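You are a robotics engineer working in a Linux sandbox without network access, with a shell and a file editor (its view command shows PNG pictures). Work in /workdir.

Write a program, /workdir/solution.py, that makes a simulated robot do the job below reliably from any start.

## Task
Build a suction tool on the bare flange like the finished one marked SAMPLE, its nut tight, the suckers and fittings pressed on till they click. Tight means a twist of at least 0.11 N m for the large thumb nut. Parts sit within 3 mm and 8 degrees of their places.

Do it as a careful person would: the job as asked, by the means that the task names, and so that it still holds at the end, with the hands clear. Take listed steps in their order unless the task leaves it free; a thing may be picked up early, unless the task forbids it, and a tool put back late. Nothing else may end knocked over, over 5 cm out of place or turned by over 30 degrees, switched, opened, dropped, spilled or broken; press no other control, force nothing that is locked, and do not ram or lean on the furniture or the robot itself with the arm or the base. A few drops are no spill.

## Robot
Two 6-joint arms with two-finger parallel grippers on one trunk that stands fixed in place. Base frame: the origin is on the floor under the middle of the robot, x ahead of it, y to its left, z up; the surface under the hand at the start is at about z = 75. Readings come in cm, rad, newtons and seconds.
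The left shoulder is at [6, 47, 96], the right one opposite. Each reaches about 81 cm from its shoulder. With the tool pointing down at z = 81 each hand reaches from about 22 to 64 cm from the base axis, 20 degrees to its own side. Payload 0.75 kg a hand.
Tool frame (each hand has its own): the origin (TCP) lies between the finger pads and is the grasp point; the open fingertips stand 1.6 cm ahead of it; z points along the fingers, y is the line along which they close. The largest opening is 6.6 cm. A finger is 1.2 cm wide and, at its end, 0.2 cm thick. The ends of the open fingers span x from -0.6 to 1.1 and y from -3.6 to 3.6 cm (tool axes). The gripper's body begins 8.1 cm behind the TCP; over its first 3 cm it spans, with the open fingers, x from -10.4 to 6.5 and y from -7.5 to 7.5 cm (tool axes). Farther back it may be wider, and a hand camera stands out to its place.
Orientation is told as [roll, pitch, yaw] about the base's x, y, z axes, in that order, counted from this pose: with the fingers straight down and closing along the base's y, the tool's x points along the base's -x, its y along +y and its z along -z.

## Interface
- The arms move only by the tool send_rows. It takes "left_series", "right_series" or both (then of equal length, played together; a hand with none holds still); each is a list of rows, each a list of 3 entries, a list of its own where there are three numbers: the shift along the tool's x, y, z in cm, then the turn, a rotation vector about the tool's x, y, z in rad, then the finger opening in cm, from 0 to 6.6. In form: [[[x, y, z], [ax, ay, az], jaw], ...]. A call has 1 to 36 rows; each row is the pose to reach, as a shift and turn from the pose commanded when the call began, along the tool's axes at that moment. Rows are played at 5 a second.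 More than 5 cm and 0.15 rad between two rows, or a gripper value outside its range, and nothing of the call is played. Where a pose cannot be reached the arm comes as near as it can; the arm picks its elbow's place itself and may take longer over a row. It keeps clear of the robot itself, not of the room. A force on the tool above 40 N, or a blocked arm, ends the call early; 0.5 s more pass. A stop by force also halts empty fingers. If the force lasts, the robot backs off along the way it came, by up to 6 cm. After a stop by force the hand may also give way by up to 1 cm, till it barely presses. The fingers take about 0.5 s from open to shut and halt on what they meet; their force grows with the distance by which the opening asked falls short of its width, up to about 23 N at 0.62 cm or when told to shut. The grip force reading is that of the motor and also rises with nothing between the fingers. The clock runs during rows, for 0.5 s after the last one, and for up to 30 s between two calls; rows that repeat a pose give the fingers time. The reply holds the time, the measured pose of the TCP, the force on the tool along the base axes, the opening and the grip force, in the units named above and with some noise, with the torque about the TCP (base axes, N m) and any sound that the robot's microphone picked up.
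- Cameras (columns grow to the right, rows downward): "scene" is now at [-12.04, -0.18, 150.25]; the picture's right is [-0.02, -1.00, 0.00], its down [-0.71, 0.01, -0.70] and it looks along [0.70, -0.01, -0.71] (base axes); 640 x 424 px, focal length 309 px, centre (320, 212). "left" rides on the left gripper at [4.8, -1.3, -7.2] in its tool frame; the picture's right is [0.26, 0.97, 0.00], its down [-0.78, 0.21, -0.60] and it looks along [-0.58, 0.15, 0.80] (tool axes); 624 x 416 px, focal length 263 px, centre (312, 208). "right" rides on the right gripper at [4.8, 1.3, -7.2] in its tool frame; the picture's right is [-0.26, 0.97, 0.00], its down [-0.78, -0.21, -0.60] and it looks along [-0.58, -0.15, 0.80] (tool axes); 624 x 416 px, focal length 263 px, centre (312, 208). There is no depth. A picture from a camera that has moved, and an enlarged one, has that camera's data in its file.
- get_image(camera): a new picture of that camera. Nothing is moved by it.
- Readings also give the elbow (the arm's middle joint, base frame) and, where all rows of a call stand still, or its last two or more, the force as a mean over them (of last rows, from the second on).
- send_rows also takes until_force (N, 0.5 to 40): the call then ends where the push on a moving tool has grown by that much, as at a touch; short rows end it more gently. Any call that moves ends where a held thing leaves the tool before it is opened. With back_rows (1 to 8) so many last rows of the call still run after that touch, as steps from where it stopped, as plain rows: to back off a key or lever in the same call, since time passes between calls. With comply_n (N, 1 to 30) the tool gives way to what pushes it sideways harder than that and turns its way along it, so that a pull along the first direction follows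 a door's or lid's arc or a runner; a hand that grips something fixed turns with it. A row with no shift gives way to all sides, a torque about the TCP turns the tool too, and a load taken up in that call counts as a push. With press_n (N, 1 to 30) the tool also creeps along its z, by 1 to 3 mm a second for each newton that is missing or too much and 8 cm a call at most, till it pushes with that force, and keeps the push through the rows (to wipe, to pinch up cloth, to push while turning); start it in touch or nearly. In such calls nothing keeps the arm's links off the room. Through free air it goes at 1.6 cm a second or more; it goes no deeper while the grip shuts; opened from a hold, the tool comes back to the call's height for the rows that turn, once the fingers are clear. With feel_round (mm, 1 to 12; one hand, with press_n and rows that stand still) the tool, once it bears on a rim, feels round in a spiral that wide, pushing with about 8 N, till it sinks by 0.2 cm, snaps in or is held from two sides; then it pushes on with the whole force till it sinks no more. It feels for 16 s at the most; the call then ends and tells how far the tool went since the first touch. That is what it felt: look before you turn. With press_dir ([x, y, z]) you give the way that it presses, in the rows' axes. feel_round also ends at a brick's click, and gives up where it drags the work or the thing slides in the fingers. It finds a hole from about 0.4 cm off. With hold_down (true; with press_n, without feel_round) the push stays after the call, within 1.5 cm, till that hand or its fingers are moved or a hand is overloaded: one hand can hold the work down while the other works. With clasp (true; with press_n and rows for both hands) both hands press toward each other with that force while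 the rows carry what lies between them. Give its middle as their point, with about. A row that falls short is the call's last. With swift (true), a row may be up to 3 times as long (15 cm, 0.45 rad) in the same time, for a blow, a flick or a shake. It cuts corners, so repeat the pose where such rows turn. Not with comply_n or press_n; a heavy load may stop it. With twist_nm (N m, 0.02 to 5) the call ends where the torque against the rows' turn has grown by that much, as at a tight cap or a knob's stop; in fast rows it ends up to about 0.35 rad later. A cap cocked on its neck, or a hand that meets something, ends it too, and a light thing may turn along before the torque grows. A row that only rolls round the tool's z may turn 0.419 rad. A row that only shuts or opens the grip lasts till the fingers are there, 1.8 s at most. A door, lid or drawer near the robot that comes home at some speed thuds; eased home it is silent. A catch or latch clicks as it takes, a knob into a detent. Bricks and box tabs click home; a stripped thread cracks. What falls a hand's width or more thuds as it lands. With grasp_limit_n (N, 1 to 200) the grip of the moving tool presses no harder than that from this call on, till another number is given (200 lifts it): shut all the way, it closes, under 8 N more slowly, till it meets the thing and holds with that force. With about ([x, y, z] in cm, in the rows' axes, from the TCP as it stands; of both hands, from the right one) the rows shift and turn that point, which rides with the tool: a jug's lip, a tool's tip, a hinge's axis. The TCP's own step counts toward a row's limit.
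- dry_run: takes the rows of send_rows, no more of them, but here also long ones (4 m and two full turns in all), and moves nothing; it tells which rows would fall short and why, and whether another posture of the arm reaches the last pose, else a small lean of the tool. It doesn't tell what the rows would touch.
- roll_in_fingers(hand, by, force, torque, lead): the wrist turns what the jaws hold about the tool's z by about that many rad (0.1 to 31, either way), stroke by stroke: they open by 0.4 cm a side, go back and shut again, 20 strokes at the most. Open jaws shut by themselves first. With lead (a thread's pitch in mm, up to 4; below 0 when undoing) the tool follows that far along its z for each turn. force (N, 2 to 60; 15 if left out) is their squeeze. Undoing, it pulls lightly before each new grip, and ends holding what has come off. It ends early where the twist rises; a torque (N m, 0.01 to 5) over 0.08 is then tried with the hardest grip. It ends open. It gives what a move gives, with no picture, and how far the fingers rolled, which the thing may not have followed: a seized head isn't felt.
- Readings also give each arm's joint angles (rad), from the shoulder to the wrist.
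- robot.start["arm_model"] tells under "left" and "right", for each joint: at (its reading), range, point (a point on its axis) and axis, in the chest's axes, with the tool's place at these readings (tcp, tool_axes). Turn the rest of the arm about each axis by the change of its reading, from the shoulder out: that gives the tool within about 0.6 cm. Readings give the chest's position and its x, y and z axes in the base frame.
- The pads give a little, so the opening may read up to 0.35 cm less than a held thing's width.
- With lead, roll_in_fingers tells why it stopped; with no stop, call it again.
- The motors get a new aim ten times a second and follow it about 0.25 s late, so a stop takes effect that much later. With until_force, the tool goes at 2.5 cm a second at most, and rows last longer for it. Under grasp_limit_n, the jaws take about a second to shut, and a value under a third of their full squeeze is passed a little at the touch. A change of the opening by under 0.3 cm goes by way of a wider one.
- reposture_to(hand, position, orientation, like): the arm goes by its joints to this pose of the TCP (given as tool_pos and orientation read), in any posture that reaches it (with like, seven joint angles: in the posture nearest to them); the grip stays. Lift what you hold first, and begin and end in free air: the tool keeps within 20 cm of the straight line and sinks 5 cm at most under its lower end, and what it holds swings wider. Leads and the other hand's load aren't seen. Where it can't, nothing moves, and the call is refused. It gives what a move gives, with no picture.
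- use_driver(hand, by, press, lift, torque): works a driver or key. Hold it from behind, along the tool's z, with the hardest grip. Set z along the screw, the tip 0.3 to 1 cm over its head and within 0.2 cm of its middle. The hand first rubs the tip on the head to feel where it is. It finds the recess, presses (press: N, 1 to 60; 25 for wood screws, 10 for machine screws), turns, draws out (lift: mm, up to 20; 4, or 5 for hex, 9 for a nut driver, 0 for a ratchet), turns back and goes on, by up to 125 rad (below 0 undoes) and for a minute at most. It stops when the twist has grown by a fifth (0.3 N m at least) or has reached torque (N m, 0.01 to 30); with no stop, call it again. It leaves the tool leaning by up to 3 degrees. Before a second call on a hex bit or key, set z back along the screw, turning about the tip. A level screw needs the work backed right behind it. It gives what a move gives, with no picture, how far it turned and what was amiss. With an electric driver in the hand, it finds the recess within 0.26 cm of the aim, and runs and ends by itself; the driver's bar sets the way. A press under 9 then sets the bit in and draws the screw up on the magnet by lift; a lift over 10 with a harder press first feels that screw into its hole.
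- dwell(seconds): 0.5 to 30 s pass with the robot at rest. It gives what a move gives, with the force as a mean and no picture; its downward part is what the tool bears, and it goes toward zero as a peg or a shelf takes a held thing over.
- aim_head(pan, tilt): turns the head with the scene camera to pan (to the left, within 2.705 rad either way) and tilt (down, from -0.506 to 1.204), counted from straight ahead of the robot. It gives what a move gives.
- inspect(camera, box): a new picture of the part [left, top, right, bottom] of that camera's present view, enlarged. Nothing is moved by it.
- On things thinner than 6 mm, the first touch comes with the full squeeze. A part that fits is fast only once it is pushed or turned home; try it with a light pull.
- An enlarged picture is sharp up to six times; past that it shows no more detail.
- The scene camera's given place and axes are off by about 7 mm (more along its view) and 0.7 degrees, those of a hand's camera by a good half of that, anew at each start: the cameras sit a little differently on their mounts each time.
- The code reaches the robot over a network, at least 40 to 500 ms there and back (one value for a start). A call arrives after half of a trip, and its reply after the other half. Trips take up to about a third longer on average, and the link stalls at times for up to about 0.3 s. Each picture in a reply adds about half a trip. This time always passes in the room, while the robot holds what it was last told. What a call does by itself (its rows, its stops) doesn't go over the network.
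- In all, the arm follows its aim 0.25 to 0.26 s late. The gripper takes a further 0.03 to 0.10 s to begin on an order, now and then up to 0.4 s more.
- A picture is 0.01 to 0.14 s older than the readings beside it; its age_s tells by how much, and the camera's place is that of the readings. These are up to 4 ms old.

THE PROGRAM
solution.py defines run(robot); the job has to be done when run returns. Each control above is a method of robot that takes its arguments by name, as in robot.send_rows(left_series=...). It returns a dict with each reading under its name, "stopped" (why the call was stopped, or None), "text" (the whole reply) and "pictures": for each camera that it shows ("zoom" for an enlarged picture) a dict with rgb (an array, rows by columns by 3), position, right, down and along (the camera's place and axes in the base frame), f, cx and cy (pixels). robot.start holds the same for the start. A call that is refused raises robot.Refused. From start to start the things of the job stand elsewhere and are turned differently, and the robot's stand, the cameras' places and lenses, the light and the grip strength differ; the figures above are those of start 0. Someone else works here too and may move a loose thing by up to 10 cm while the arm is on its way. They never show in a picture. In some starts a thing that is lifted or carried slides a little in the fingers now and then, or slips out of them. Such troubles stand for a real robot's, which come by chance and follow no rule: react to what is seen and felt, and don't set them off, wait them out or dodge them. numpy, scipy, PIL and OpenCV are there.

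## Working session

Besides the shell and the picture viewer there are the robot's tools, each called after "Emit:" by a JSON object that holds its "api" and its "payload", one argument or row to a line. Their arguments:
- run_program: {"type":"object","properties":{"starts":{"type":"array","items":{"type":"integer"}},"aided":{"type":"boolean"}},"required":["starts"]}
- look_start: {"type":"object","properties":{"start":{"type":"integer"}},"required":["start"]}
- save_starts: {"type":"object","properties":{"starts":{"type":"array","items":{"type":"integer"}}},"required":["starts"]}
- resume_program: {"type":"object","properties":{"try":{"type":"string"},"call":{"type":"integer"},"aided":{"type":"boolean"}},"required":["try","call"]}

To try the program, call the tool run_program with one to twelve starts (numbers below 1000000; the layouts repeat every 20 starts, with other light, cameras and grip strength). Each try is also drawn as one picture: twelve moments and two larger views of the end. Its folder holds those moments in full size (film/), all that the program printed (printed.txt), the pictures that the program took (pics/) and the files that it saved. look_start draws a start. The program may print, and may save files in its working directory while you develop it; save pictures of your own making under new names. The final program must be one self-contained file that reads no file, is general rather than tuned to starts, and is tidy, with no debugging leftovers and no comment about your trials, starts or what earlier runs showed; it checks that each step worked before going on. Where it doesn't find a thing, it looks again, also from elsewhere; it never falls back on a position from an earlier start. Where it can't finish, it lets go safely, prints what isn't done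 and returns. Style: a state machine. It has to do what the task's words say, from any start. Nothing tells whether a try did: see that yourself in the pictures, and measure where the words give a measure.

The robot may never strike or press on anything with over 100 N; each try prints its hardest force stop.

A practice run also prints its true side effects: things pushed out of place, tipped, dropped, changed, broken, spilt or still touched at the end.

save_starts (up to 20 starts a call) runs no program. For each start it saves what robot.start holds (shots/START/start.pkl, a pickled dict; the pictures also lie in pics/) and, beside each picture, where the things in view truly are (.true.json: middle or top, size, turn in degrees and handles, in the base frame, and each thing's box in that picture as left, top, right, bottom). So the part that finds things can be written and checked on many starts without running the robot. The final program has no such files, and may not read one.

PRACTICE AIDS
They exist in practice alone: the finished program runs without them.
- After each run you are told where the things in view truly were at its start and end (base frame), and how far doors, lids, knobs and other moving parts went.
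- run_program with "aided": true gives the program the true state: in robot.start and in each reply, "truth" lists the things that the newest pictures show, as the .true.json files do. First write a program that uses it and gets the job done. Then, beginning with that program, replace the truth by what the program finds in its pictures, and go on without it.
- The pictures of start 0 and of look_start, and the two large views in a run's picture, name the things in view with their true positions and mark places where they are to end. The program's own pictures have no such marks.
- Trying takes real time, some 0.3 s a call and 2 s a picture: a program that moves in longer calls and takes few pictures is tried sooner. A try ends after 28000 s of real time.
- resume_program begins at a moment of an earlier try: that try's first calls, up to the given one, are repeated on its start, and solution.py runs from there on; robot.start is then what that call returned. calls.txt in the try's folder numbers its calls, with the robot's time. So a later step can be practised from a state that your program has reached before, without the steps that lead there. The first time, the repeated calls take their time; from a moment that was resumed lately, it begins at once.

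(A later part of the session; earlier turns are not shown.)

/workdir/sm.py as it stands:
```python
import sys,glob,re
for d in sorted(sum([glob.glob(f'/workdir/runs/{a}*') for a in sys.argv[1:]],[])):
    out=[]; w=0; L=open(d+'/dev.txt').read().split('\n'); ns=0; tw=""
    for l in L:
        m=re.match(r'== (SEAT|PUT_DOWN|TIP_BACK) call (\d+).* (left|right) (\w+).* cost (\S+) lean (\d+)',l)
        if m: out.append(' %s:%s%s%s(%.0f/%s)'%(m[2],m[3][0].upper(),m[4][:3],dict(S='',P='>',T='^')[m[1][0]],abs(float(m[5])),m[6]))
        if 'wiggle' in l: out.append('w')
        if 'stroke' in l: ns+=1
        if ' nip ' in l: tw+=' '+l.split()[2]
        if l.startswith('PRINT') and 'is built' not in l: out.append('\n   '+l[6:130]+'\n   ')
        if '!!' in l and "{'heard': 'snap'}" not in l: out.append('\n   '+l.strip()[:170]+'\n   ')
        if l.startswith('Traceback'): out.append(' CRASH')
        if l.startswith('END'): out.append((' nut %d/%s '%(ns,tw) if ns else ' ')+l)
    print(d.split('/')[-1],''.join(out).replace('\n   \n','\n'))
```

Emit:
{"api": "run_program", "payload": {
  "starts": [9,10,11,12,13,14,15,900000,900007,900002],
  "aided": true
}}

```text
start 9: the program ran to its end; ended at 726 s after 512 calls; force stops 0; side effects: none; picture: runs/019_start9/film.png
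truly, at the start (base frame, cm): bare tool flange middle [35.1, 9.3, 78.9], turned -170.0 degrees; red collar middle [22.9, 6.9, 76.2], turned 55.0 degrees; black cross arm middle [48.8, 4.1, 76.6], turned -96.0 degrees; white cross arm middle [29.3, -14.1, 76.1], turned -63.0 degrees; large thumb nut middle [25.0, 16.0, 75.7], turned 144.0 degrees; black hose fitting middle [22.0, -2.6, 76.2], turned -3.0 degrees; brass silencer middle [26.9, -24.3, 76.3], turned -163.0 degrees; blue sucker middle [30.1, 31.2, 76.1], turned -21.0 degrees; blue sucker middle [39.3, 20.5, 76.1], turned -160.0 degrees; blue sucker middle [35.2, -0.5, 76.1], turned 90.0 degrees; blue sucker middle [33.7, 19.2, 76.1], turned 56.0 degrees; small wooden holder middle [39.5, -12.0, 75.5], turned -90.0 degrees; short test block middle [50.0, -20.0, 78.7], turned -93.0 degrees; middle test block middle [58.0, -18.5, 79.5], turned -88.0 degrees; power switch middle [59.2, -28.2, 79.8], turned to 20.0 degrees (shut 0.0, open 20.0); tall test block middle [66.0, -20.0, 80.5], turned -82.0 degrees
truly, at the end (base frame, cm): bare tool flange middle [33.1, 1.9, 78.9], turned -175.0 degrees; red collar middle [33.1, 1.9, 77.8], turned 174.0 degrees; black cross arm middle [33.1, 1.9, 80.6], turned 6.0 degrees; white cross arm middle [33.1, 1.9, 81.1], turned 94.0 degrees; large thumb nut middle [33.1, 1.9, 81.7], turned -35.0 degrees; black hose fitting middle [36.4, 5.2, 77.1], turned 61.0 degrees; brass silencer middle [29.3, 4.6, 77.1], turned 137.0 degrees; blue sucker middle [38.7, 2.4, 82.5], turned 122.0 degrees; blue sucker middle [32.7, 7.4, 82.5], turned 147.0 degrees; blue sucker middle [33.5, -3.7, 82.5], turned 118.0 degrees; blue sucker middle [27.5, 1.3, 82.6], turned 61.0 degrees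; usb stick middle [46.4, -51.7, 75.4], turned -20.0 degrees; speed dial middle [59.2, -40.3, 80.4], turned to 70.0 degrees (shut 0.0, open 70.0); short test block middle [50.0, -20.0, 78.7], turned -93.0 degrees; emergency stop middle [65.1, -39.7, 81.5], slid to 0.0 (shut 0.0, open 0.7); jog box middle [62.8, -33.9, 77.3], turned -84.0 degrees
truly, parts that move: power switch turns from 0 (shut) to 20 (open) degrees: 20 at the start, 20 to 20 on the way, 20 at the end; speed dial turns from 0 (shut) to 70 (open) degrees: 70 at the start, 70 to 70 on the way, 70 at the end; probe button slides from 0 (shut) to 3 (open) mm: -0 at the start, -0 to -0 on the way, -0 at the end; down button slides from 0 (shut) to 3 (open) mm: -0 at the start, -0 to -0 on the way, -0 at the end; up button slides from 0 (shut) to 3 (open) mm: -0 at the start, -0 to -0 on the way, -0 at the end; parts scale tare button slides from 0 (shut) to 2 (open) mm: -0 at the start, -0 to -0 on the way, -0 at the end; emergency stop slides from 0 (shut) to 7 (open) mm: 0 at the start, 0 to 0 on the way, 0 at the end

start 10: the program ran to its end; ended at 399 s after 211 calls; force stops 0; side effects: none; picture: runs/019_start10/film.png
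truly, at the start (base frame, cm): bare tool flange middle [46.1, 6.5, 78.9], turned -101.0 degrees; red collar middle [50.8, 17.3, 76.2], turned 151.0 degrees; black cross arm middle [37.1, 21.7, 76.6], turned -98.0 degrees; white cross arm middle [35.4, -10.3, 76.1], turned -105.0 degrees; large thumb nut middle [28.7, 7.6, 75.7], turned -17.0 degrees; black hose fitting middle [49.5, -2.8, 76.2], turned -44.0 degrees; brass silencer middle [44.9, -2.6, 76.3], turned 89.0 degrees; blue sucker middle [32.5, 33.7, 76.1], turned -163.0 degrees; blue sucker middle [36.9, 5.9, 76.1], turned -35.0 degrees; blue sucker middle [29.0, -13.9, 76.1], turned -171.0 degrees; blue sucker middle [38.6, -24.6, 76.1], turned -145.0 degrees; small wooden holder middle [49.5, -12.0, 75.5], turned -90.0 degrees; short test block middle [60.0, -20.0, 78.7], turned -93.0 degrees; middle test block middle [68.0, -18.5, 79.5], turned -88.0 degrees
truly, at the end (base frame, cm): bare tool flange middle [33.8, -3.8, 78.9], turned -101.0 degrees; red collar middle [50.8, 17.3, 76.2], turned 151.0 degrees; black cross arm middle [37.1, 21.7, 76.6], turned -98.0 degrees; white cross arm middle [37.9, -14.9, 76.1], turned -136.0 degrees; large thumb nut middle [28.7, 7.6, 75.7], turned -17.0 degrees; black hose fitting middle [58.8, -3.5, 75.9], turned -94.0 degrees; brass silencer middle [44.9, -2.6, 76.3], turned 89.0 degrees; blue sucker middle [32.5, 33.7, 76.1], turned -163.0 degrees; blue sucker middle [36.9, 5.9, 76.1], turned -35.0 degrees; blue sucker middle [29.0, -13.9, 76.1], turned -171.0 degrees; blue sucker middle [38.6, -24.6, 76.1], turned -145.0 degrees; usb stick middle [56.4, -51.7, 75.4], turned -20.0 degrees
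truly, parts that move: parts scale tare button slides from 0 (shut) to 2 (open) mm: -0 at the start, -0 to -0 on the way, -0 at the end; probe button slides from 0 (shut) to 3 (open) mm: -0 at the start, -0 to -0 on the way, -0 at the end; power switch turns from 0 (shut) to 20 (open) degrees: 20 at the start, 20 to 20 on the way, 20 at the end; down button slides from 0 (shut) to 3 (open) mm: -0 at the start, -0 to -0 on the way, -0 at the end

start 11: the program ran to its end; ended at 1195 s after 952 calls; force stops 0; side effects: none; picture: runs/019_start11/film.png
truly, at the start (base frame, cm): bare tool flange middle [28.9, 4.8, 78.9], turned -173.0 degrees; red collar middle [27.0, -4.7, 76.2], turned -75.0 degrees; black cross arm middle [39.3, 20.1, 76.6], turned -136.0 degrees; white cross arm middle [24.7, -26.6, 76.1], turned -73.0 degrees; large thumb nut middle [32.3, -3.7, 75.7], turned 127.0 degrees; black hose fitting middle [32.9, -16.2, 76.2], turned -133.0 degrees; brass silencer middle [41.9, -31.1, 76.3], turned -115.0 degrees; blue sucker middle [23.2, 20.0, 76.1], turned -127.0 degrees; blue sucker middle [28.2, 14.1, 76.1], turned 122.0 degrees; blue sucker middle [41.4, -5.0, 76.1], turned 65.0 degrees; blue sucker middle [22.4, -10.7, 76.1], turned -167.0 degrees; small wooden holder middle [39.5, -17.0, 75.5], turned -90.0 degrees; short test block middle [50.0, -25.0, 78.7], turned -93.0 degrees; middle test block middle [58.0, -23.5, 79.5], turned -88.0 degrees; power switch middle [59.2, -33.2, 79.8], turned to 20.0 degrees (shut 0.0, open 20.0); tall test block middle [66.0, -25.0, 80.5], turned -82.0 degrees
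truly, at the end (base frame, cm): bare tool flange middle [26.8, 6.9, 78.9], turned 169.0 degrees; red collar middle [26.8, 6.9, 77.8], turned -25.0 degrees; black cross arm middle [26.8, 6.9, 80.6], turned -11.0 degrees; white cross arm middle [26.8, 6.9, 81.1], turned 78.0 degrees; large thumb nut middle [26.8, 6.9, 81.7], turned 72.0 degrees; black hose fitting middle [30.9, 9.2, 77.1], turned -38.0 degrees; brass silencer middle [23.8, 10.5, 77.1], turned 163.0 degrees; blue sucker middle [32.3, 5.9, 82.5], turned -104.0 degrees; blue sucker middle [27.9, 12.4, 82.5], turned 96.0 degrees; blue sucker middle [21.3, 8.0, 82.5], turned 25.0 degrees; blue sucker middle [25.6, 1.4, 82.5], turned 95.0 degrees; usb stick middle [46.4, -56.7, 75.4], turned -20.0 degrees; short test block middle [50.0, -25.0, 78.7], turned -93.0 degrees; speed dial middle [59.2, -45.3, 80.4], turned to 70.0 degrees (shut 0.0, open 70.0); probe button middle [59.1, -41.0, 79.8], slid to -0.0 (shut 0.0, open 0.3); down button middle [58.7, -37.7, 79.8], slid to -0.0 (shut 0.0, open 0.3)
truly, parts that move: power switch turns from 0 (shut) to 20 (open) degrees: 20 at the start, 20 to 20 on the way, 20 at the end; down button slides from 0 (shut) to 3 (open) mm: -0 at the start, -0 to -0 on the way, -0 at the end; speed dial turns from 0 (shut) to 70 (open) degrees: 70 at the start, 70 to 70 on the way, 70 at the end; probe button slides from 0 (shut) to 3 (open) mm: -0 at the start, -0 to -0 on the way, -0 at the end; parts scale tare button slides from 0 (shut) to 2 (open) mm: -0 at the start, -0 to -0 on the way, -0 at the end

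start 12: the program ran to its end; ended at 740 s after 512 calls; force stops 0; side effects: none; picture: runs/019_start12/film.png
truly, at the start (base frame, cm): bare tool flange middle [44.2, 2.7, 78.9], turned -8.0 degrees; red collar middle [27.1, 11.2, 76.2], turned 173.0 degrees; black cross arm middle [48.6, 19.3, 76.6], turned 85.0 degrees; white cross arm middle [32.3, -26.1, 76.1], turned 98.0 degrees; large thumb nut middle [27.9, -1.8, 75.7], turned -49.0 degrees; black hose fitting middle [34.0, -4.7, 76.2], turned -118.0 degrees; brass silencer middle [38.6, -11.0, 76.3], turned 174.0 degrees; blue sucker middle [36.4, 20.7, 76.1], turned 28.0 degrees; blue sucker middle [26.7, 6.1, 76.1], turned -99.0 degrees; blue sucker middle [37.4, -16.0, 76.1], turned -85.0 degrees; blue sucker middle [30.5, -14.6, 76.1], turned 14.0 degrees; small wooden holder middle [44.5, -17.0, 75.5], turned -90.0 degrees; short test block middle [55.0, -25.0, 78.7], turned -93.0 degrees
truly, at the end (base frame, cm): bare tool flange middle [36.3, 4.1, 78.9], turned -27.0 degrees; red collar middle [36.3, 4.1, 77.8], turned 177.0 degrees; black cross arm middle [36.3, 4.1, 80.6], turned 154.0 degrees; white cross arm middle [36.3, 4.1, 81.1], turned 62.0 degrees; large thumb nut middle [36.3, 4.1, 81.7], turned 60.0 degrees; black hose fitting middle [31.7, 3.1, 77.1], turned -159.0 degrees; brass silencer middle [38.1, -0.2, 77.1], turned -154.0 degrees; blue sucker middle [38.9, 9.0, 82.5], turned -49.0 degrees; blue sucker middle [31.3, 6.6, 82.5], turned -134.0 degrees; blue sucker middle [41.3, 1.6, 82.5], turned -50.0 degrees; blue sucker middle [33.6, -0.8, 82.5], turned 18.0 degrees; usb stick middle [51.4, -56.7, 75.4], turned -20.0 degrees; short test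 block middle [55.0, -25.0, 78.7], turned -93.0 degrees; small wooden holder middle [44.5, -17.0, 75.5], turned -90.0 degrees; speed dial middle [64.2, -45.3, 80.4], turned to 70.0 degrees (shut 0.0, open 70.0); down button middle [63.8, -37.7, 79.8], slid to -0.0 (shut 0.0, open 0.3)
truly, parts that move: speed dial turns from 0 (shut) to 70 (open) degrees: 70 at the start, 70 to 70 on the way, 70 at the end; down button slides from 0 (shut) to 3 (open) mm: -0 at the start, -0 to -0 on the way, -0 at the end; power switch turns from 0 (shut) to 20 (open) degrees: 20 at the start, 20 to 20 on the way, 20 at the end; parts scale tare button slides from 0 (shut) to 2 (open) mm: -0 at the start, -0 to -0 on the way, -0 at the end

start 13: the program ran to its end; ended at 1274 s after 738 calls; force stops 0; side effects: none; picture: runs/019_start13/film.png
truly, at the start (base frame, cm): bare tool flange middle [48.7, -8.2, 78.9], turned -119.0 degrees; red collar middle [37.1, -2.4, 76.2], turned 107.0 degrees; black cross arm middle [46.5, 16.7, 76.6], turned 53.0 degrees; white cross arm middle [32.1, -22.9, 76.1], turned -103.0 degrees; large thumb nut middle [41.8, 5.8, 75.7], turned 29.0 degrees; black hose fitting middle [29.9, -6.6, 76.2], turned -154.0 degrees; blue sucker middle [28.7, 3.8, 76.1], turned -151.0 degrees; blue sucker middle [30.7, -1.5, 76.1], turned -92.0 degrees; blue sucker middle [38.6, -8.0, 76.1], turned 165.0 degrees; blue sucker middle [42.5, -31.7, 76.1], turned 124.0 degrees; small wooden holder middle [49.5, -27.0, 75.5], turned -90.0 degrees; short test block middle [60.0, -35.0, 78.7], turned -93.0 degrees
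truly, at the end (base frame, cm): bare tool flange middle [32.7, -14.8, 78.9], turned -95.0 degrees; red collar middle [32.7, -14.8, 77.8], turned 99.0 degrees; black cross arm middle [32.7, -14.8, 80.6], turned 83.0 degrees; white cross arm middle [32.7, -14.8, 81.1], turned -7.0 degrees; large thumb nut middle [32.7, -14.8, 81.7], turned -4.0 degrees; black hose fitting middle [30.1, -10.9, 77.1], turned -145.0 degrees; brass silencer middle [29.4, -18.1, 77.1], turned 179.0 degrees; blue sucker middle [38.3, -15.5, 82.5], turned -94.0 degrees; blue sucker middle [33.4, -9.3, 82.5], turned -149.0 degrees; blue sucker middle [32.0, -20.3, 82.6], turned 33.0 degrees; blue sucker middle [27.2, -14.1, 82.5], turned 69.0 degrees; small wooden holder middle [49.5, -27.0, 75.5], turned -90.0 degrees; short test block middle [60.0, -35.0, 78.7], turned -93.0 degrees
truly, parts that move: parts scale tare button slides from 0 (shut) to 2 (open) mm: -0 at the start, -0 to -0 on the way, -0 at the end; power switch turns from 0 (shut) to 20 (open) degrees: 20 at the start, 20 to 20 on the way, 20 at the end; down button slides from 0 (shut) to 3 (open) mm: -0 at the start, -0 to -0 on the way, -0 at the end; probe button slides from 0 (shut) to 3 (open) mm: -0 at the start, -0 to -0 on the way, -0 at the end

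start 14: the program ran to its end; ended at 897 s after 533 calls; force stops 0; side effects: none; picture: runs/019_start14/film.png
truly, at the start (base frame, cm): bare tool flange middle [34.8, 15.4, 78.9], turned -102.0 degrees; red collar middle [51.3, 22.7, 76.2], turned 164.0 degrees; black cross arm middle [33.7, 33.6, 76.6], turned -102.0 degrees; white cross arm middle [48.9, 2.6, 76.1], turned -172.0 degrees; large thumb nut middle [33.4, -8.1, 75.7], turned -82.0 degrees; black hose fitting middle [43.8, -4.8, 76.2], turned -15.0 degrees; brass silencer middle [45.5, -16.0, 76.3], turned 124.0 degrees; blue sucker middle [50.8, 31.5, 76.1], turned -9.0 degrees; blue sucker middle [45.8, 14.2, 76.1], turned -74.0 degrees; blue sucker middle [44.2, 8.5, 76.1], turned -155.0 degrees; blue sucker middle [35.1, 4.9, 76.1], turned -157.0 degrees; small wooden holder middle [49.5, -7.0, 75.5], turned -90.0 degrees; short test block middle [60.0, -15.0, 78.7], turned -93.0 degrees; middle test block middle [68.0, -13.5, 79.5], turned -88.0 degrees; power switch middle [69.2, -23.2, 79.8], turned to 20.0 degrees (shut 0.0, open 20.0); down button middle [68.8, -27.7, 79.8], slid to -0.0 (shut 0.0, open 0.3)
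truly, at the end (base frame, cm): bare tool flange middle [34.8, 12.7, 78.9], turned -170.0 degrees; red collar middle [34.8, 12.6, 77.8], turned -126.0 degrees; black cross arm middle [34.7, 12.7, 80.6], turned -168.0 degrees; white cross arm middle [34.8, 12.6, 81.1], turned -79.0 degrees; large thumb nut middle [34.8, 12.7, 81.7], turned -177.0 degrees; black hose fitting middle [37.8, 16.2, 77.1], turned -95.0 degrees; brass silencer middle [30.7, 15.0, 77.1], turned 59.0 degrees; blue sucker middle [33.7, 18.1, 82.5], turned 1.0 degrees; blue sucker middle [40.2, 13.8, 82.5], turned 156.0 degrees; blue sucker middle [29.3, 11.5, 82.5], turned -117.0 degrees; blue sucker middle [35.8, 7.1, 82.5], turned -140.0 degrees; usb stick middle [56.4, -46.7, 75.4], turned -20.0 degrees
truly, parts that move: power switch turns from 0 (shut) to 20 (open) degrees: 20 at the start, 20 to 20 on the way, 20 at the end; down button slides from 0 (shut) to 3 (open) mm: -0 at the start, -0 to -0 on the way, -0 at the end; parts scale tare button slides from 0 (shut) to 2 (open) mm: -0 at the start, -0 to -0 on the way, -0 at the end; speed dial turns from 0 (shut) to 70 (open) degrees: 70 at the start, 70 to 70 on the way, 70 at the end

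start 15: the program ran to its end; ended at 1508 s after 707 calls; force stops 0; side effects: st cup0 on the floor; picture: runs/019_start15/film.png
truly, at the start (base frame, cm): bare tool flange middle [56.5, 3.2, 78.9], turned 159.0 degrees; red collar middle [39.9, 8.7, 76.2], turned -118.0 degrees; black cross arm middle [47.2, 20.5, 76.6], turned -49.0 degrees; white cross arm middle [42.2, -16.7, 76.1], turned 131.0 degrees; large thumb nut middle [49.9, -7.1, 75.7], turned 106.0 degrees; black hose fitting middle [34.1, 1.6, 76.2], turned -69.0 degrees; brass silencer middle [44.9, 0.4, 76.3], turned -32.0 degrees; blue sucker middle [52.9, 34.7, 76.1], turned -171.0 degrees; blue sucker middle [40.5, 1.8, 76.1], turned -150.0 degrees; blue sucker middle [42.8, -5.6, 76.1], turned 131.0 degrees; blue sucker middle [55.0, -23.1, 76.1], turned 173.0 degrees; small wooden holder middle [54.5, -12.0, 75.5], turned -90.0 degrees
truly, at the end (base frame, cm): bare tool flange middle [32.5, 3.5, 78.9], turned 142.0 degrees; red collar middle [32.5, 3.5, 77.8], turned -142.0 degrees; black cross arm middle [32.4, 3.5, 80.6], turned -38.0 degrees; white cross arm middle [32.5, 3.5, 81.1], turned 52.0 degrees; large thumb nut middle [32.5, 3.5, 81.7], turned 160.0 degrees; black hose fitting middle [37.1, 3.7, 77.1], turned -168.0 degrees; brass silencer middle [31.5, 8.1, 77.1], turned -70.0 degrees; blue sucker middle [28.1, 7.0, 82.5], turned -105.0 degrees; blue sucker middle [36.8, 0.1, 82.5], turned -13.0 degrees; blue sucker middle [29.1, -0.9, 82.5], turned -162.0 degrees; usb stick middle [61.4, -51.7, 75.4], turned -20.0 degrees
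truly, parts that move: parts scale tare button slides from 0 (shut) to 2 (open) mm: -0 at the start, -0 to -0 on the way, -0 at the end; speed dial turns from 0 (shut) to 70 (open) degrees: 70 at the start, 70 to 70 on the way, 70 at the end; down button slides from 0 (shut) to 3 (open) mm: -0 at the start, -0 to -0 on the way, -0 at the end; power switch turns from 0 (shut) to 20 (open) degrees: 20 at the start, 20 to 20 on the way, 20 at the end; probe button slides from 0 (shut) to 3 (open) mm: -0 at the start, -0 to -0 on the way, -0 at the end

start 900000: the program ran to its end; ended at 677 s after 370 calls; force stops 0; side effects: st cup2 on the floor; picture: runs/019_start900000/film.png
truly, at the start (base frame, cm): bare tool flange middle [45.8, 4.5, 78.9], turned -97.0 degrees; red collar middle [42.7, -5.0, 76.2], turned 96.0 degrees; black cross arm middle [41.2, 20.7, 76.6], turned 124.0 degrees; white cross arm middle [35.3, 2.0, 76.1], turned -82.0 degrees; large thumb nut middle [51.5, -4.6, 75.7], turned -123.0 degrees; black hose fitting middle [44.4, -22.9, 76.2], turned 72.0 degrees; brass silencer middle [45.0, -9.1, 76.3], turned -160.0 degrees; blue sucker middle [28.8, 0.8, 76.1], turned -83.0 degrees; blue sucker middle [51.2, 14.6, 76.1], turned 141.0 degrees; blue sucker middle [31.6, -9.2, 76.1], turned 78.0 degrees; blue sucker middle [30.5, -20.5, 76.1], turned -99.0 degrees; small wooden holder middle [49.5, -17.0, 75.5], turned -90.0 degrees; short test block middle [60.0, -25.0, 78.7], turned -93.0 degrees; middle test block middle [68.0, -23.5, 79.5], turned -88.0 degrees
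truly, at the end (base frame, cm): bare tool flange middle [45.8, 4.5, 78.9], turned -97.0 degrees; red collar middle [43.5, -11.7, 76.5], turned 32.0 degrees; black cross arm middle [36.6, 19.4, 76.6], turned 128.0 degrees; white cross arm middle [32.6, 15.1, 76.3], turned -56.0 degrees; large thumb nut middle [35.9, -9.9, 75.7], turned -138.0 degrees; black hose fitting middle [46.2, -26.1, 76.2], turned -13.0 degrees; blue sucker middle [26.9, 0.6, 76.0], turned -69.0 degrees; blue sucker middle [31.7, 10.9, 76.1], turned -159.0 degrees; blue sucker middle [36.8, -22.5, 76.0], turned -55.0 degrees; usb stick middle [56.4, -56.7, 75.4], turned -20.0 degrees; small wooden holder middle [49.5, -17.0, 75.5], turned -90.0 degrees; short test block middle [60.0, -25.0, 78.7], turned -93.0 degrees
truly, parts that move: parts scale tare button slides from 0 (shut) to 2 (open) mm: -0 at the start, -0 to -0 on the way, -0 at the end; power switch turns from 0 (shut) to 20 (open) degrees: 20 at the start, 20 to 20 on the way, 20 at the end; speed dial turns from 0 (shut) to 70 (open) degrees: 70 at the start, 70 to 70 on the way, 70 at the end; down button slides from 0 (shut) to 3 (open) mm: -0 at the start, -0 to -0 on the way, -0 at the end; up button slides from 0 (shut) to 3 (open) mm: -0 at the start, -0 to -0 on the way, -0 at the end; probe button slides from 0 (shut) to 3 (open) mm: -0 at the start, -0 to -0 on the way, -0 at the end; emergency stop slides from 0 (shut) to 7 (open) mm: 0 at the start, 0 to 0 on the way, 0 at the end; cycle button slides from 0 (shut) to 3 (open) mm: -0 at the start, -0 to -0 on the way, -0 at the end

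start 900007: the program ran to its end; ended at 692 s after 368 calls; force stops 0; side effects: none; picture: runs/019_start900007/film.png
truly, at the start (base frame, cm): bare tool flange middle [36.7, 2.4, 78.9], turned 92.0 degrees; red collar middle [27.3, 3.2, 76.2], turned 134.0 degrees; black cross arm middle [28.1, 16.3, 76.6], turned -103.0 degrees; white cross arm middle [27.4, -20.1, 76.1], turned 59.0 degrees; large thumb nut middle [46.9, -26.1, 75.7], turned 141.0 degrees; black hose fitting middle [35.8, -18.6, 76.2], turned -72.0 degrees; brass silencer middle [44.1, 3.5, 76.3], turned 63.0 degrees; blue sucker middle [52.4, 5.8, 76.1], turned 130.0 degrees; blue sucker middle [37.2, 14.8, 76.1], turned -80.0 degrees; blue sucker middle [37.4, -9.3, 76.1], turned 35.0 degrees; blue sucker middle [45.8, -4.0, 76.1], turned 74.0 degrees; small wooden holder middle [44.5, -17.0, 75.5], turned -90.0 degrees; short test block middle [55.0, -25.0, 78.7], turned -93.0 degrees; middle test block middle [63.0, -23.5, 79.5], turned -88.0 degrees; power switch middle [64.2, -33.2, 79.8], turned to 20.0 degrees (shut 0.0, open 20.0)
truly, at the end (base frame, cm): bare tool flange middle [36.7, 2.4, 78.9], turned 92.0 degrees; red collar middle [41.1, 9.6, 76.2], turned 135.0 degrees; black cross arm middle [41.5, 20.1, 76.6], turned -50.0 degrees; white cross arm middle [24.3, -18.2, 76.1], turned 59.0 degrees; large thumb nut middle [27.9, -7.0, 75.7], turned -48.0 degrees; black hose fitting middle [50.0, -15.5, 75.9], turned -133.0 degrees; brass silencer middle [38.7, -0.3, 77.4], turned -54.0 degrees; blue sucker middle [56.4, 4.5, 76.1], turned 32.0 degrees; blue sucker middle [35.8, 9.7, 76.1], turned 62.0 degrees; blue sucker middle [29.4,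 -10.3, 76.0], turned 35.0 degrees; blue sucker middle [34.6, -6.0, 76.1], turned -21.0 degrees; usb stick middle [51.4, -56.7, 75.4], turned -20.0 degrees; short test block middle [55.0, -25.0, 78.7], turned -93.0 degrees; small wooden holder middle [44.5, -17.0, 75.5], turned -90.0 degrees; speed dial middle [64.2, -45.3, 80.4], turned to 70.0 degrees (shut 0.0, open 70.0); down button middle [63.7, -37.7, 79.8], slid to -0.0 (shut 0.0, open 0.3)
truly, parts that move: power switch turns from 0 (shut) to 20 (open) degrees: 20 at the start, 20 to 20 on the way, 20 at the end; speed dial turns from 0 (shut) to 70 (open) degrees: 70 at the start, 70 to 70 on the way, 70 at the end; down button slides from 0 (shut) to 3 (open) mm: -0 at the start, -0 to -0 on the way, -0 at the end; parts scale tare button slides from 0 (shut) to 2 (open) mm: -0 at the start, -0 to -0 on the way, -0 at the end

start 900002: the program ran to its end; ended at 1145 s after 773 calls; force stops 0; side effects: none; picture: runs/019_start900002/film.png
truly, at the start (base frame, cm): bare tool flange middle [43.0, 8.6, 78.9], turned -88.0 degrees; red collar middle [29.9, 10.0, 76.2], turned -12.0 degrees; black cross arm middle [36.7, 26.5, 76.6], turned 178.0 degrees; white cross arm middle [34.4, -2.4, 76.1], turned -82.0 degrees; large thumb nut middle [28.5, -6.6, 75.7], turned 151.0 degrees; black hose fitting middle [44.5, -1.3, 76.2], turned 12.0 degrees; brass silencer middle [34.5, 11.7, 76.3], turned -170.0 degrees; blue sucker middle [24.7, 15.2, 76.1], turned -80.0 degrees; blue sucker middle [32.5, 16.1, 76.1], turned 3.0 degrees; blue sucker middle [37.1, -15.2, 76.1], turned -98.0 degrees; blue sucker middle [32.7, -23.5, 76.1], turned 67.0 degrees; small wooden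 holder middle [44.5, -12.0, 75.5], turned -90.0 degrees; short test block middle [55.0, -20.0, 78.7], turned -93.0 degrees; middle test block middle [63.0, -18.5, 79.5], turned -88.0 degrees; power switch middle [64.2, -28.2, 79.8], turned to 20.0 degrees (shut 0.0, open 20.0); down button middle [63.8, -32.7, 79.8], slid to -0.0 (shut 0.0, open 0.3)
truly, at the end (base frame, cm): bare tool flange middle [34.3, 3.1, 78.9], turned -97.0 degrees; red collar middle [34.3, 3.1, 77.8], turned -175.0 degrees; black cross arm middle [34.3, 3.1, 80.6], turned 83.0 degrees; white cross arm middle [34.3, 3.1, 81.1], turned -7.0 degrees; large thumb nut middle [34.3, 3.1, 81.7], turned 129.0 degrees; black hose fitting middle [31.8, 7.1, 77.1], turned 124.0 degrees; brass silencer middle [30.9, -0.1, 77.1], turned 28.0 degrees; blue sucker middle [26.3, 16.6, 76.0], turned -61.0 degrees; blue sucker middle [28.7, 18.1, 76.0], turned 156.0 degrees; blue sucker middle [43.7, -18.0, 76.1], turned -133.0 degrees; blue sucker middle [30.2, -22.4, 76.0], turned 45.0 degrees; usb stick middle [51.4, -51.7, 75.4], turned -20.0 degrees; speed dial middle [64.2, -40.3, 80.4], turned to 70.0 degrees (shut 0.0, open 70.0); short test block middle [55.0, -20.0, 78.7], turned -93.0 degrees; probe button middle [64.1, -36.0, 79.8], slid to -0.0 (shut 0.0, open 0.3); down button middle [63.8, -32.7, 79.8], slid to -0.0 (shut 0.0, open 0.3)
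truly, parts that move: power switch turns from 0 (shut) to 20 (open) degrees: 20 at the start, 20 to 20 on the way, 20 at the end; down button slides from 0 (shut) to 3 (open) mm: -0 at the start, -0 to -0 on the way, -0 at the end; speed dial turns from 0 (shut) to 70 (open) degrees: 70 at the start, 70 to 70 on the way, 70 at the end; probe button slides from 0 (shut) to 3 (open) mm: -0 at the start, -0 to -0 on the way, -0 at the end; parts scale tare button slides from 0 (shut) to 2 (open) mm: -0 at the start, -0 to -0 on the way, -0 at the end
```

```bash
cd /workdir; python sm.py 019; grep -h DROP runs/019*/dev.txt | sed 's/DROP [0-9]* TRUE//;s/yaw.*//' | tr '\n' ';'
```

```text
019_start10  44:Rwhi>(0/0) 62:Lfla>(0/7)
   75 PICK: the hose fitting is not where it was seen -0.00/131 -0.00/111
   102 SEARCH: the hose fitting is nowhere to be seen 
   129 SEARCH: the hose fitting is nowhere to be seen 
   156 SEARCH: the hose fitting is nowhere to be seen 
   183 SEARCH: the hose fitting is nowhere to be seen 
   210 SEARCH: the hose fitting is nowhere to be seen 
   211 Not done: hose fitting in AIR IN, silencer in VENT, red collar on the post, black cross arm on the post, white cross arm
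    END call 211 t 399.5 real 477 pics 108 cpu 52 MB 235
019_start11  44:Rhos>(7/7) 62:Lhos(1/7) 87:Lsuc>(0/0) 105:Rsil(1/1) 131:Lred(1/7) 159:Lbla(1/0)w 197:Lbla(1/2) 229:Lbla(1/1) 262:Lbla(10/2) 295:Lbla(9/3)w 333:Lbla(8/2) 367:Lbla(1/1)wwwwww 431:Lbla(3/20)w 464:Lbla(7/1)w 505:Lbla(7/2) 536:Lbla(1/1) 567:Lbla(1/1)w 609:Rwhi>(0/7) 627:Rwhi(2/1) 659:Rthu(0/6)w 837:Rsuc(0/0)w 877:Lsuc(0/1) 904:Rsuc(0/7)ww 934:Lsuc(0/2) nut 7/ 0.26 END call 952 t 1195.4 real 1829 pics 366 cpu 122 MB 233
019_start12  46:Lfla>(0/7) 64:Rhos(0/1) 88:Rsil(0/7)w 116:Lred(1/2)w 145:Lbla>(0/7) 162:Lbla(1/1)w 203:Rwhi(2/0)w 243:Lthu(0/1) 409:Rsuc(1/15) 439:Lsuc(0/2) 463:Lsuc(0/1) 490:Rsuc(0/2) nut 7/ 0.19 END call 512 t 739.6 real 1074 pics 171 cpu 61 MB 232
019_start13  44:Rsuc>(0/8) 61:Rsuc>(3/2) 78:Rfla>(0/7) 97:Lhos(0/8) 122:Rsil(1/1) 148:Lred(1/7) 174:Lbla(1/1) 211:Rwhi(2/1)w
   241 PICK: the thumb nut is not where it was seen -0.00/92 -0.00/92
    261:Rthu(0/8) 426:Rsuc(1/15) 454:Lsuc(0/17)w
   494 SEAT: the sucker does not find its way on 
    504:Lsuc(1/23)
   517 SEAT: the sucker cannot be made out in the fingers 0.37/52 0.38/67
    527:Lsuc>(7/28)
   535 PUT_DOWN: the sucker is not where it was seen 0.02/108 0.08/133
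    555:Lsuc(0/8) 578:Rsuc(0/6)w 608:Rsuc(0/1)
   640 SEAT: the sucker does not go home 
   !! 642 {'heard': 'pop'}
    650:Rsuc(0/3)
   667 SEAT: the sucker cannot be made out in the fingers 0.38/48 0.40/50
    677:Rsuc>(6/0)
   685 PUT_DOWN: the sucker is not where it was seen 0.33/46 0.38/47 0.23/94 0.22/94
    704:Lsuc(4/45)w nut 7/ 0.17 END call 738 t 1273.8 real 1816 pics 284 cpu 116 MB 239
019_start14  44:Rsuc>(0/8) 62:Lfla>(0/1) 81:Rhos(1/7) 106:Rsil(0/1) 130:Lred(2/29)ww 163:Lbla(1/2)w 197:Lwhi(2/17) 234:Rthu(0/8) 397:Lsuc(0/14)
   426 SEAT: the sucker does not go home 
   !! 428 {'heard': 'pop'}
    436:Lsuc(5/9) 461:Rsuc(1/13)w 489:Lsuc(0/1) 515:Lsuc(0/2) nut 7/ 0.22 END call 533 t 897.2 real 1246 pics 188 cpu 65 MB 238
019_start15  45:Lsuc>(0/9) 62:Lhos>(0/0) 79:Lfla>(1/30) 96:Lhos(0/0) 120:Lsil(0/15) 144:Lred(1/2)w 176:Lbla(1/1) 212:Rwhi(1/0) 244:Rthu(6/14)w 404:Lsuc(0/15)wwwww
   447 SEAT: the sucker does not go home 
    474:Lsuc>(30/4)
   477 PUT_DOWN: something lies under the sucker 
   !! 489 {'heard': 'thud, thud, thud, thud'}
    507:Rsuc(5/0) 537:Lsuc(2/15) 567:Rsuc(1/9)ww
   606 SEARCH: the sucker is nowhere to be seen 
   626 PICK: the sucker is not where it was seen -0.00/72 -0.00/72
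   646 PICK: the sucker is not where it was seen -0.00/72 -0.00/72
   666 PICK: the sucker is not where it was seen -0.00/72 -0.00/72
   686 PICK: the sucker is not where it was seen -0.00/71 -0.00/71
   706 PICK: the sucker is not where it was seen 0.03/83 0.02/57
   707 Not done: second sucker on the white arm 
    nut 7/ 0.19 END call 707 t 1507.6 real 2072 pics 278 cpu 360 MB 240
019_start9  44:Rsuc>(0/0) 62:Lfla>(0/1) 79:Lhos(0/15)w 107:Rsil(0/0)w 133:Lred(1/9)w 162:Lbla(8/15)w 200:Rwhi(10/0) 234:Lthu(0/3)w 400:Lsuc(0/14)w 429:Lsuc(0/1)www 469:Lsuc(0/2) 492:Rsuc(0/1) nut 7/ 0.22 END call 512 t 726.1 real 1084 pics 168 cpu 58 MB 232
019_start900000 
   !! 77 {'heard': 'thud'}
   !! 91 {'heard': 'thud, thud'}
   207 SEARCH: the hose fitting is nowhere to be seen 
   234 SEARCH: the hose fitting is nowhere to be seen 
   261 SEARCH: the hose fitting is nowhere to be seen 
   288 SEARCH: the hose fitting is nowhere to be seen 
   315 SEARCH: the hose fitting is nowhere to be seen 
   342 SEARCH: the hose fitting is nowhere to be seen 
   369 SEARCH: the hose fitting is nowhere to be seen 
   370 Not done: hose fitting in AIR IN, silencer in VENT, red collar on the post, black cross arm on the post, white cross arm
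    END call 370 t 676.9 real 922 pics 166 cpu 102 MB 252
019_start900002  202:Lwhi>(0/0) 219:Lfla>(0/1) 237:Rhos>(0/16) 257:Rhos(7/45)wwww
   !! 284 {'heard': 'pop'}
   !! 285 {'right hand out of reach, approached as far as the arm can': "row 2 (row 2: the arm would meet the robot's body; short by 0.3 cm and 0.035 rad)"}
   !! 288 {'right hand out of reach, approached as far as the arm can': "row 1 (row 1: the arm would meet the robot's body; short by 0.6 cm and 0.052 rad)"}
   !! 289 {'right hand out of reach, approached as far as the arm can': "row 1 (row 1: the arm would meet the robot's body; short by 0.5 cm and 0.052 rad)"}
   !! 290 {'right hand out of reach, approached as far as the arm can': "row 1 (row 1: the arm would meet the robot's body; short by 0.6 cm and 0.052 rad)"}
   ww
   !! 295 {'right hand out of reach, approached as far as the arm can': "row 4 (row 4: the arm would meet the robot's body; short by 0.5 cm and 0.017 rad)"}
   w
   !! 297 {'right hand out of reach, approached as far as the arm can': "row 4 (row 4: the arm would meet the robot's body; short by 0.4 cm and 0.017 rad)"}
   www
   310 SEAT: the hose fitting does not find its way on 
    320:Rhos>(16/45)
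   324 PUT_DOWN: something lies under the hose fitting 
    334:Rhos>(8/37) 352:Lhos(0/0)w 378:Lsil(7/51)wwwwwww 432:Lred(4/45) 458:Lbla(1/1)ww 498:Lwhi(1/0) 533:Rthu(0/8)
   705 PICK: the sucker is not where it was seen 0.20/139 0.31/143
   715 PLAN: no hand can move the sucker 
   724 PLAN: no hand can move the sucker 
   733 PLAN: no hand can move the sucker 
   745 PICK: the sucker is not where it was seen 0.21/142 0.30/144
   755 PLAN: no hand can move the sucker 
   764 PLAN: no hand can move the sucker 
   773 PLAN: no hand can move the sucker 
   773 Not done: first sucker on the black arm, second sucker on the black arm, first sucker on the white arm, second sucker on
    nut 7/ 0.2 END call 773 t 1144.2 real 1545 pics 268 cpu 157 MB 242
019_start900007 
   205 SEARCH: the hose fitting is nowhere to be seen 
   232 SEARCH: the hose fitting is nowhere to be seen 
   259 SEARCH: the hose fitting is nowhere to be seen 
   286 SEARCH: the hose fitting is nowhere to be seen 
   313 SEARCH: the hose fitting is nowhere to be seen 
   340 SEARCH: the hose fitting is nowhere to be seen 
   367 SEARCH: the hose fitting is nowhere to be seen 
   368 Not done: hose fitting in AIR IN, silencer in VENT, red collar on the post, black cross arm on the post, white cross arm
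    END call 368 t 692.2 real 799 pics 166 cpu 92 MB 244
 hos [46.2, -26.1] z75.0 tilt180 ; suc [36.8, -22.5] z74.1 tilt75 ; suc [28.8, 0.8] z75.0 tilt0 ; sil [0.6, 18.5] z4.2 tilt95 ; red [43.5, -11.7] z74.5 tilt90 ; thu [35.9, -9.9] z75.0 tilt0 ; suc [26.9, 0.6] z74.1 tilt75 ; whi [32.6, 15.1] z75.0 tilt90 ; suc [31.7, 10.9] z75.0 tilt180 ; bla [36.6, 19.4] z75.0 tilt0 ; suc [30.2, -22.4] z74.1 tilt75 ; suc [43.7, -18.0] z75.0 tilt180 ; thu [28.9, -6.9] z75.0 tilt0 ; whi [33.7, -0.2] z75.0 tilt0 ; hos [44.3, -4.8] z74.6 tilt90 ; red [32.4, 13.5] z74.5 tilt90 ;DROPFAIL the silencer is not where it was seen; suc [26.3, 16.6] z74.1 tilt75 ; suc [28.7, 18.1] z74.1 tilt75 ; bla [34.9, 23.4] z75.0 tilt0 ; thu [27.9, -7.0] z75.0 tilt180 ; whi [24.3, -18.2] z75.0 tilt0 ; hos [50.0, -15.5] z74.7 tilt90 ; suc [29.4, -10.3] z74.1 tilt75 ; suc [34.6, -6.0] z75.0 tilt180 ; red [41.1, 9.6] z75.0 tilt0 ; sil [38.7, -0.3] z76.2 tilt95 ; suc [56.4, 4.5] z75.0 tilt180 ; suc [35.8, 9.7] z75.0 tilt180 ; bla [41.5, 20.1] z75.0 tilt0 ;
```

```bash
cd /workdir && ls && wc -l src/* && ls runs | tail -30 && cat dev.py && cat build.sh ed.py
```

```text
__pycache__
build.sh
core.py
core_v1.py
dbg.py
dev.py
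dev.txt
ed.py
exp1.py
exp2.py
exp3.py
lay.py
lg.sh
lib0.py
m1.py
m2.py
m3.py
m4.py
m5.py
m6.py
mont.py
pics
rec.py
resume.py
runs
scen.py
sheet.py
shots
sm.py
solution.py
src
src_v1
start0
t1.py
t10.py
t11.py
t12.py
t13.py
t14.py
t15.py
t16.py
t2.py
t3.py
t4.py
t5.py
t6.py
t7.py
t8.py
t9.py
tab.py
tags.py
tr.py
v
vis0.py
  131 src/a_geometry.py
  298 src/b_shapes.py
  198 src/c_vision.py
  167 src/d_survey.py
  314 src/e_hand.py
  205 src/f_planning.py
  511 src/g_job.py
 1824 total
011_start26
011_start27
011_start28
011_start29
012_start0
012_start12
012_start6
013_start0
014_start0
015_start0
016_start0
017_start0
017_start6
017_start7
018_start1
018_start2
018_start3
018_start4
018_start5
018_start8
019_start10
019_start11
019_start12
019_start13
019_start14
019_start15
019_start9
019_start900000
019_start900002
019_start900007
"""dev harness: logging, checkpoints and resume around core.py"""
import sys,os,time,pickle,traceback,io,json,builtins,shutil
import numpy as np,cv2
cv2.setNumThreads(1)
import core
from core import *
from rec import Rec
import rec
np.set_printoptions(precision=2,suppress=True,linewidth=200)
LOG=open('dev.txt','w'); N=[0]; LAST={}; TRUTH=[]; T0=time.time(); PICS=[0]
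def log(*a): print(*[round(float(x),2) if isinstance(x,(float,np.floating)) else x for x in a],file=LOG,flush=True)
NAMES={'flange':'flange','hose fitting':'hose','silencer':'silencer','red collar':'collar','black cross arm':'black cross','white cross arm':'white cross','thumb nut':'nut','sucker':'sucker'}
def tr(name,near=None):
    ts=[t for t in TRUTH if NAMES[name] in t['name']]
    if not ts: return ''
    t=min(ts,key=lambda t:0 if near is None else norm(np.array(t['centre'])-near))
    return 'TRUE %s %s z%.1f tilt%s yaw%s'%(name[:3],t['centre'][:2],t['foot_top_z'][0],t['tilt'],t['yaw'])
class R(Rec):
    def __getattr__(s,name):
        g=Rec.__getattr__(s,name)
        def f(**kw):
            N[0]+=1
            if time.time()-T0>5000: raise RuntimeError('dev time limit')
            r=g(**kw)
            if 'clock' in r: LAST.update(r)
            if r.get('truth'): TRUTH[:]=r['truth']
            if r.get('pictures'): PICS[0]+=1
            x={k:v for k,v in r.items() if not k.startswith(('left_','right_','chest','head','text','truth','pictures','clock','taken','stops so','stopped in')) and 'allow a turn' not in k and v}
            if x and name=='send_rows': log('      !!',N[0],str(x)[:300])
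            return r
        return f
SHARED={f'{n}':v for n,v in vars(core).items() if isinstance(v,Kind)}
SHARED.update({f'step{i}':s for i,s in enumerate(STEPS)}); SHARED.update({n+'shape':v.shape for n,v in list(SHARED.items()) if isinstance(v,Kind)})
class P(pickle.Pickler):
    def persistent_id(s,o):
        if isinstance(o,Rec): return 'robot'
        if isinstance(o,Relief): return ('relief',cv2.imencode('.png',np.uint8(o.layers[...,0].clip(0)*5))[1].tobytes())
        if isinstance(o,(Kind,Step,Shape)): return next((n for n,v in SHARED.items() if v is o),None)
def load_job(path,robot=None):
    class U(pickle.Unpickler):
        def persistent_load(s,i):
            if i=='robot': return robot
            if i[0]=='relief': return Relief(heights=np.float32(cv2.imdecode(np.frombuffer(i[1],np.uint8),0))/5)
            return SHARED[i]
    return U(open(path,'rb')).load()
def hook(cls,name,before=None,after=None):
    if not hasattr(cls,name): return
    f=getattr(cls,name)
    def g(*a,**k):
        if before: before(*a,**k)
        r=f(*a,**k)
        if after: after(r,*a,**k)
        return r
    setattr(cls,name,g)
SH=[]
def shares():
    s=' '.join('%.2f/%d'%x for x in SH[-4:]); SH.clear(); return s
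hook(core,'fit',after=lambda r,*a,**k:SH.append((r.share,r.seen)))
def enter_state(name):
    def f(j):
        os.makedirs('ck',exist_ok=True); P(open(f'ck/{N[0]}_{name}.pkl','wb')).dump(j)
        t=j.transfer; x=''
        if name in('pick','seat','put_down','tip_back'):
            tool=(t.start if name=='pick' else t.end)@t.grasp
            x='%s %s cost %.1f lean %.0f head %.0f %s -> %s %s'%(t.hand.side,t.thing.kind.name,t.cost,np.degrees(np.arccos(-tool[2,2].clip(-1,1))),np.degrees(wrap(bearing(-tool[:3,0])-t.hand.toward(tool[:3,3]))),t.start[:3,3],t.end[:3,3],t.step.name if t.step else '')
        if name!='plan': log('==',name.upper(),'call',N[0],'t',LAST.get('clock'),'real',int(time.time()-T0),x)
    return f
for s in State:
    if s is not State.END: hook(Job,s.name.lower(),before=enter_state(s.name.lower()))
def deg(f): return np.degrees(np.r_[f[:2,2],bearing(f[:3,0])])
hook(Bench,'take_stock',after=lambda r,b,s:(SH.clear(),log('  stock',b.sample is not None,[(t.kind.name[:5],t.position[:2].round(1).tolist())+((int(np.degrees(tilt(t.frame))),) if tilt(t.frame)>.1 else ()) for t in [b.flange]+b.loose if t])))
hook(core,'calibrate_joints',after=lambda r,*a:log('  cal',shares(),np.degrees(r[0]),r[2][:2,3]))
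hook(Hand,'shift_origin',before=lambda h,by:log('  origin',by,tr('flange')))
for cls in (Job,getattr(core,'Worker',None)):
  if cls is None or (cls is Job and hasattr(core,'Worker')): continue
  hook(cls,'sight',after=lambda r,j,t,s,*a,**k:log('  sight',N[0],t.kind.name[:6],shares(),t.position,deg(t.frame),tr(t.kind.name,t.position)) if not j.holding else None)
  def held(r,j):
    g=inv(j.transfer.grasp); k=j.transfer.thing.kind
    j._h='held %s %s %s w%.2f'%(shares(),apply(g,k.grip*UP),np.degrees(g[:2,2]).round(1),j.hand.opening)
  hook(cls,'sight_held',after=held)
  def err(j):
    d=inv(j.transfer.end)@j.held_frame
    return d[:3,3],deg(d).round(1)
  hook(cls,'sight_seat',after=lambda r,j,s:log('  seat',N[0],j._h,'| fl',shares(),'err',*err(j),'Fz',j.hand.push,tr(j.transfer.thing.kind.name,j.held_frame[:3,3]),tr('flange')))
  hook(cls,'release',before=lambda j:log('  release',N[0],*err(j),'Fz',j.hand.push))
  hook(cls,'nut_height',after=lambda r,j,*a:log('  nut',N[0],shares(),r,tr('thumb nut'),tr('flange')))
  hook(cls,'find_on_flange',after=lambda r,j,s,*a:log('  onflange',s.kind.name,shares(),None if r is None else (inv(j.bench.flange.frame@s.seat)@r)[:3,3],None if r is None else deg(inv(j.bench.flange.frame@s.seat)@r)))
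hook(Job,'pick',after=lambda r,j:log('  ',j._h,'Fz',j.hand.push))
hook(Hand,'wiggle',before=lambda h,p,g,r,t:log('    wiggle',N[0],r,p-g,'Fz',h.push))
hook(Hand,'line_up',after=lambda r,h,p,g,t:log('    lined',N[0],apply(h.frame@inv(g),p)-p))
TW=[]
hook(Hand,'roll_to',after=lambda r,h,by:TW.append('%.1f:%.2f'%(h.rolled,h.twist)) if h.jaw==0 else None)
hook(Hand,'mean_twist',after=lambda r,h:TW.append('[%.2f]'%r))
hook(Job,'nip_nut',after=lambda r,j,*a:(log('    nip',N[0],r,'Fz',j.hand.push,'w',j.hand.opening,*TW),TW.clear()))
hook(Job,'run_nut_down',after=lambda r,j,*a:(log('    stroke',N[0],r,'Fz',j.hand.push,'w',j.hand.opening,*TW),TW.clear()))
def pr(*a): log('PRINT',N[0],*a,shares())
core.PATIENCE=60
core.print=pr
def run(robot):
    shutil.copy('/workdir/core.py','core_used.txt')
    now=robot.start; robot=R(robot)
    try:
        if now.get('clock',1)>0:
            import resume
            return resume.go(robot,now)
        n=int(os.getcwd().split('start')[-1])
        if n>=900000:
            import scen; scen.go(robot,n)
        else: core.run(robot)
    except Exception:
        log(traceback.format_exc()); print('CRASH',traceback.format_exc()[-300:])
    log('END call',N[0],'t',LAST.get('clock'),'real',int(time.time()-T0),'pics',PICS[0],'cpu',int(time.process_time()),'MB',__import__('resource').getrusage(0).ru_maxrss//1000)
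def resumed(robot,now,folder,ck):
    robot.start=rec.load('/workdir/runs/'+folder)[0][2]; N[0]=int(ck.split('_')[0])
    return load_job(f'/workdir/runs/{folder}/ck/{ck}.pkl',robot)
#!/bin/bash
cd /workdir; cat src/*.py > core.py
def sub(name,*pairs):
    import glob
    p=glob.glob(f'/workdir/src/{name}_*.py')[0]; s=open(p).read()
    for a,b in zip(pairs[::2],pairs[1::2]):
        if isinstance(a,tuple):
            i=s.index(a[0]); j=s.index(a[1],i+len(a[0])); s=s[:i]+b+s[j:]
        else:
            assert a in s,a; s=s.replace(a,b)
    open(p,'w').write(s)
```

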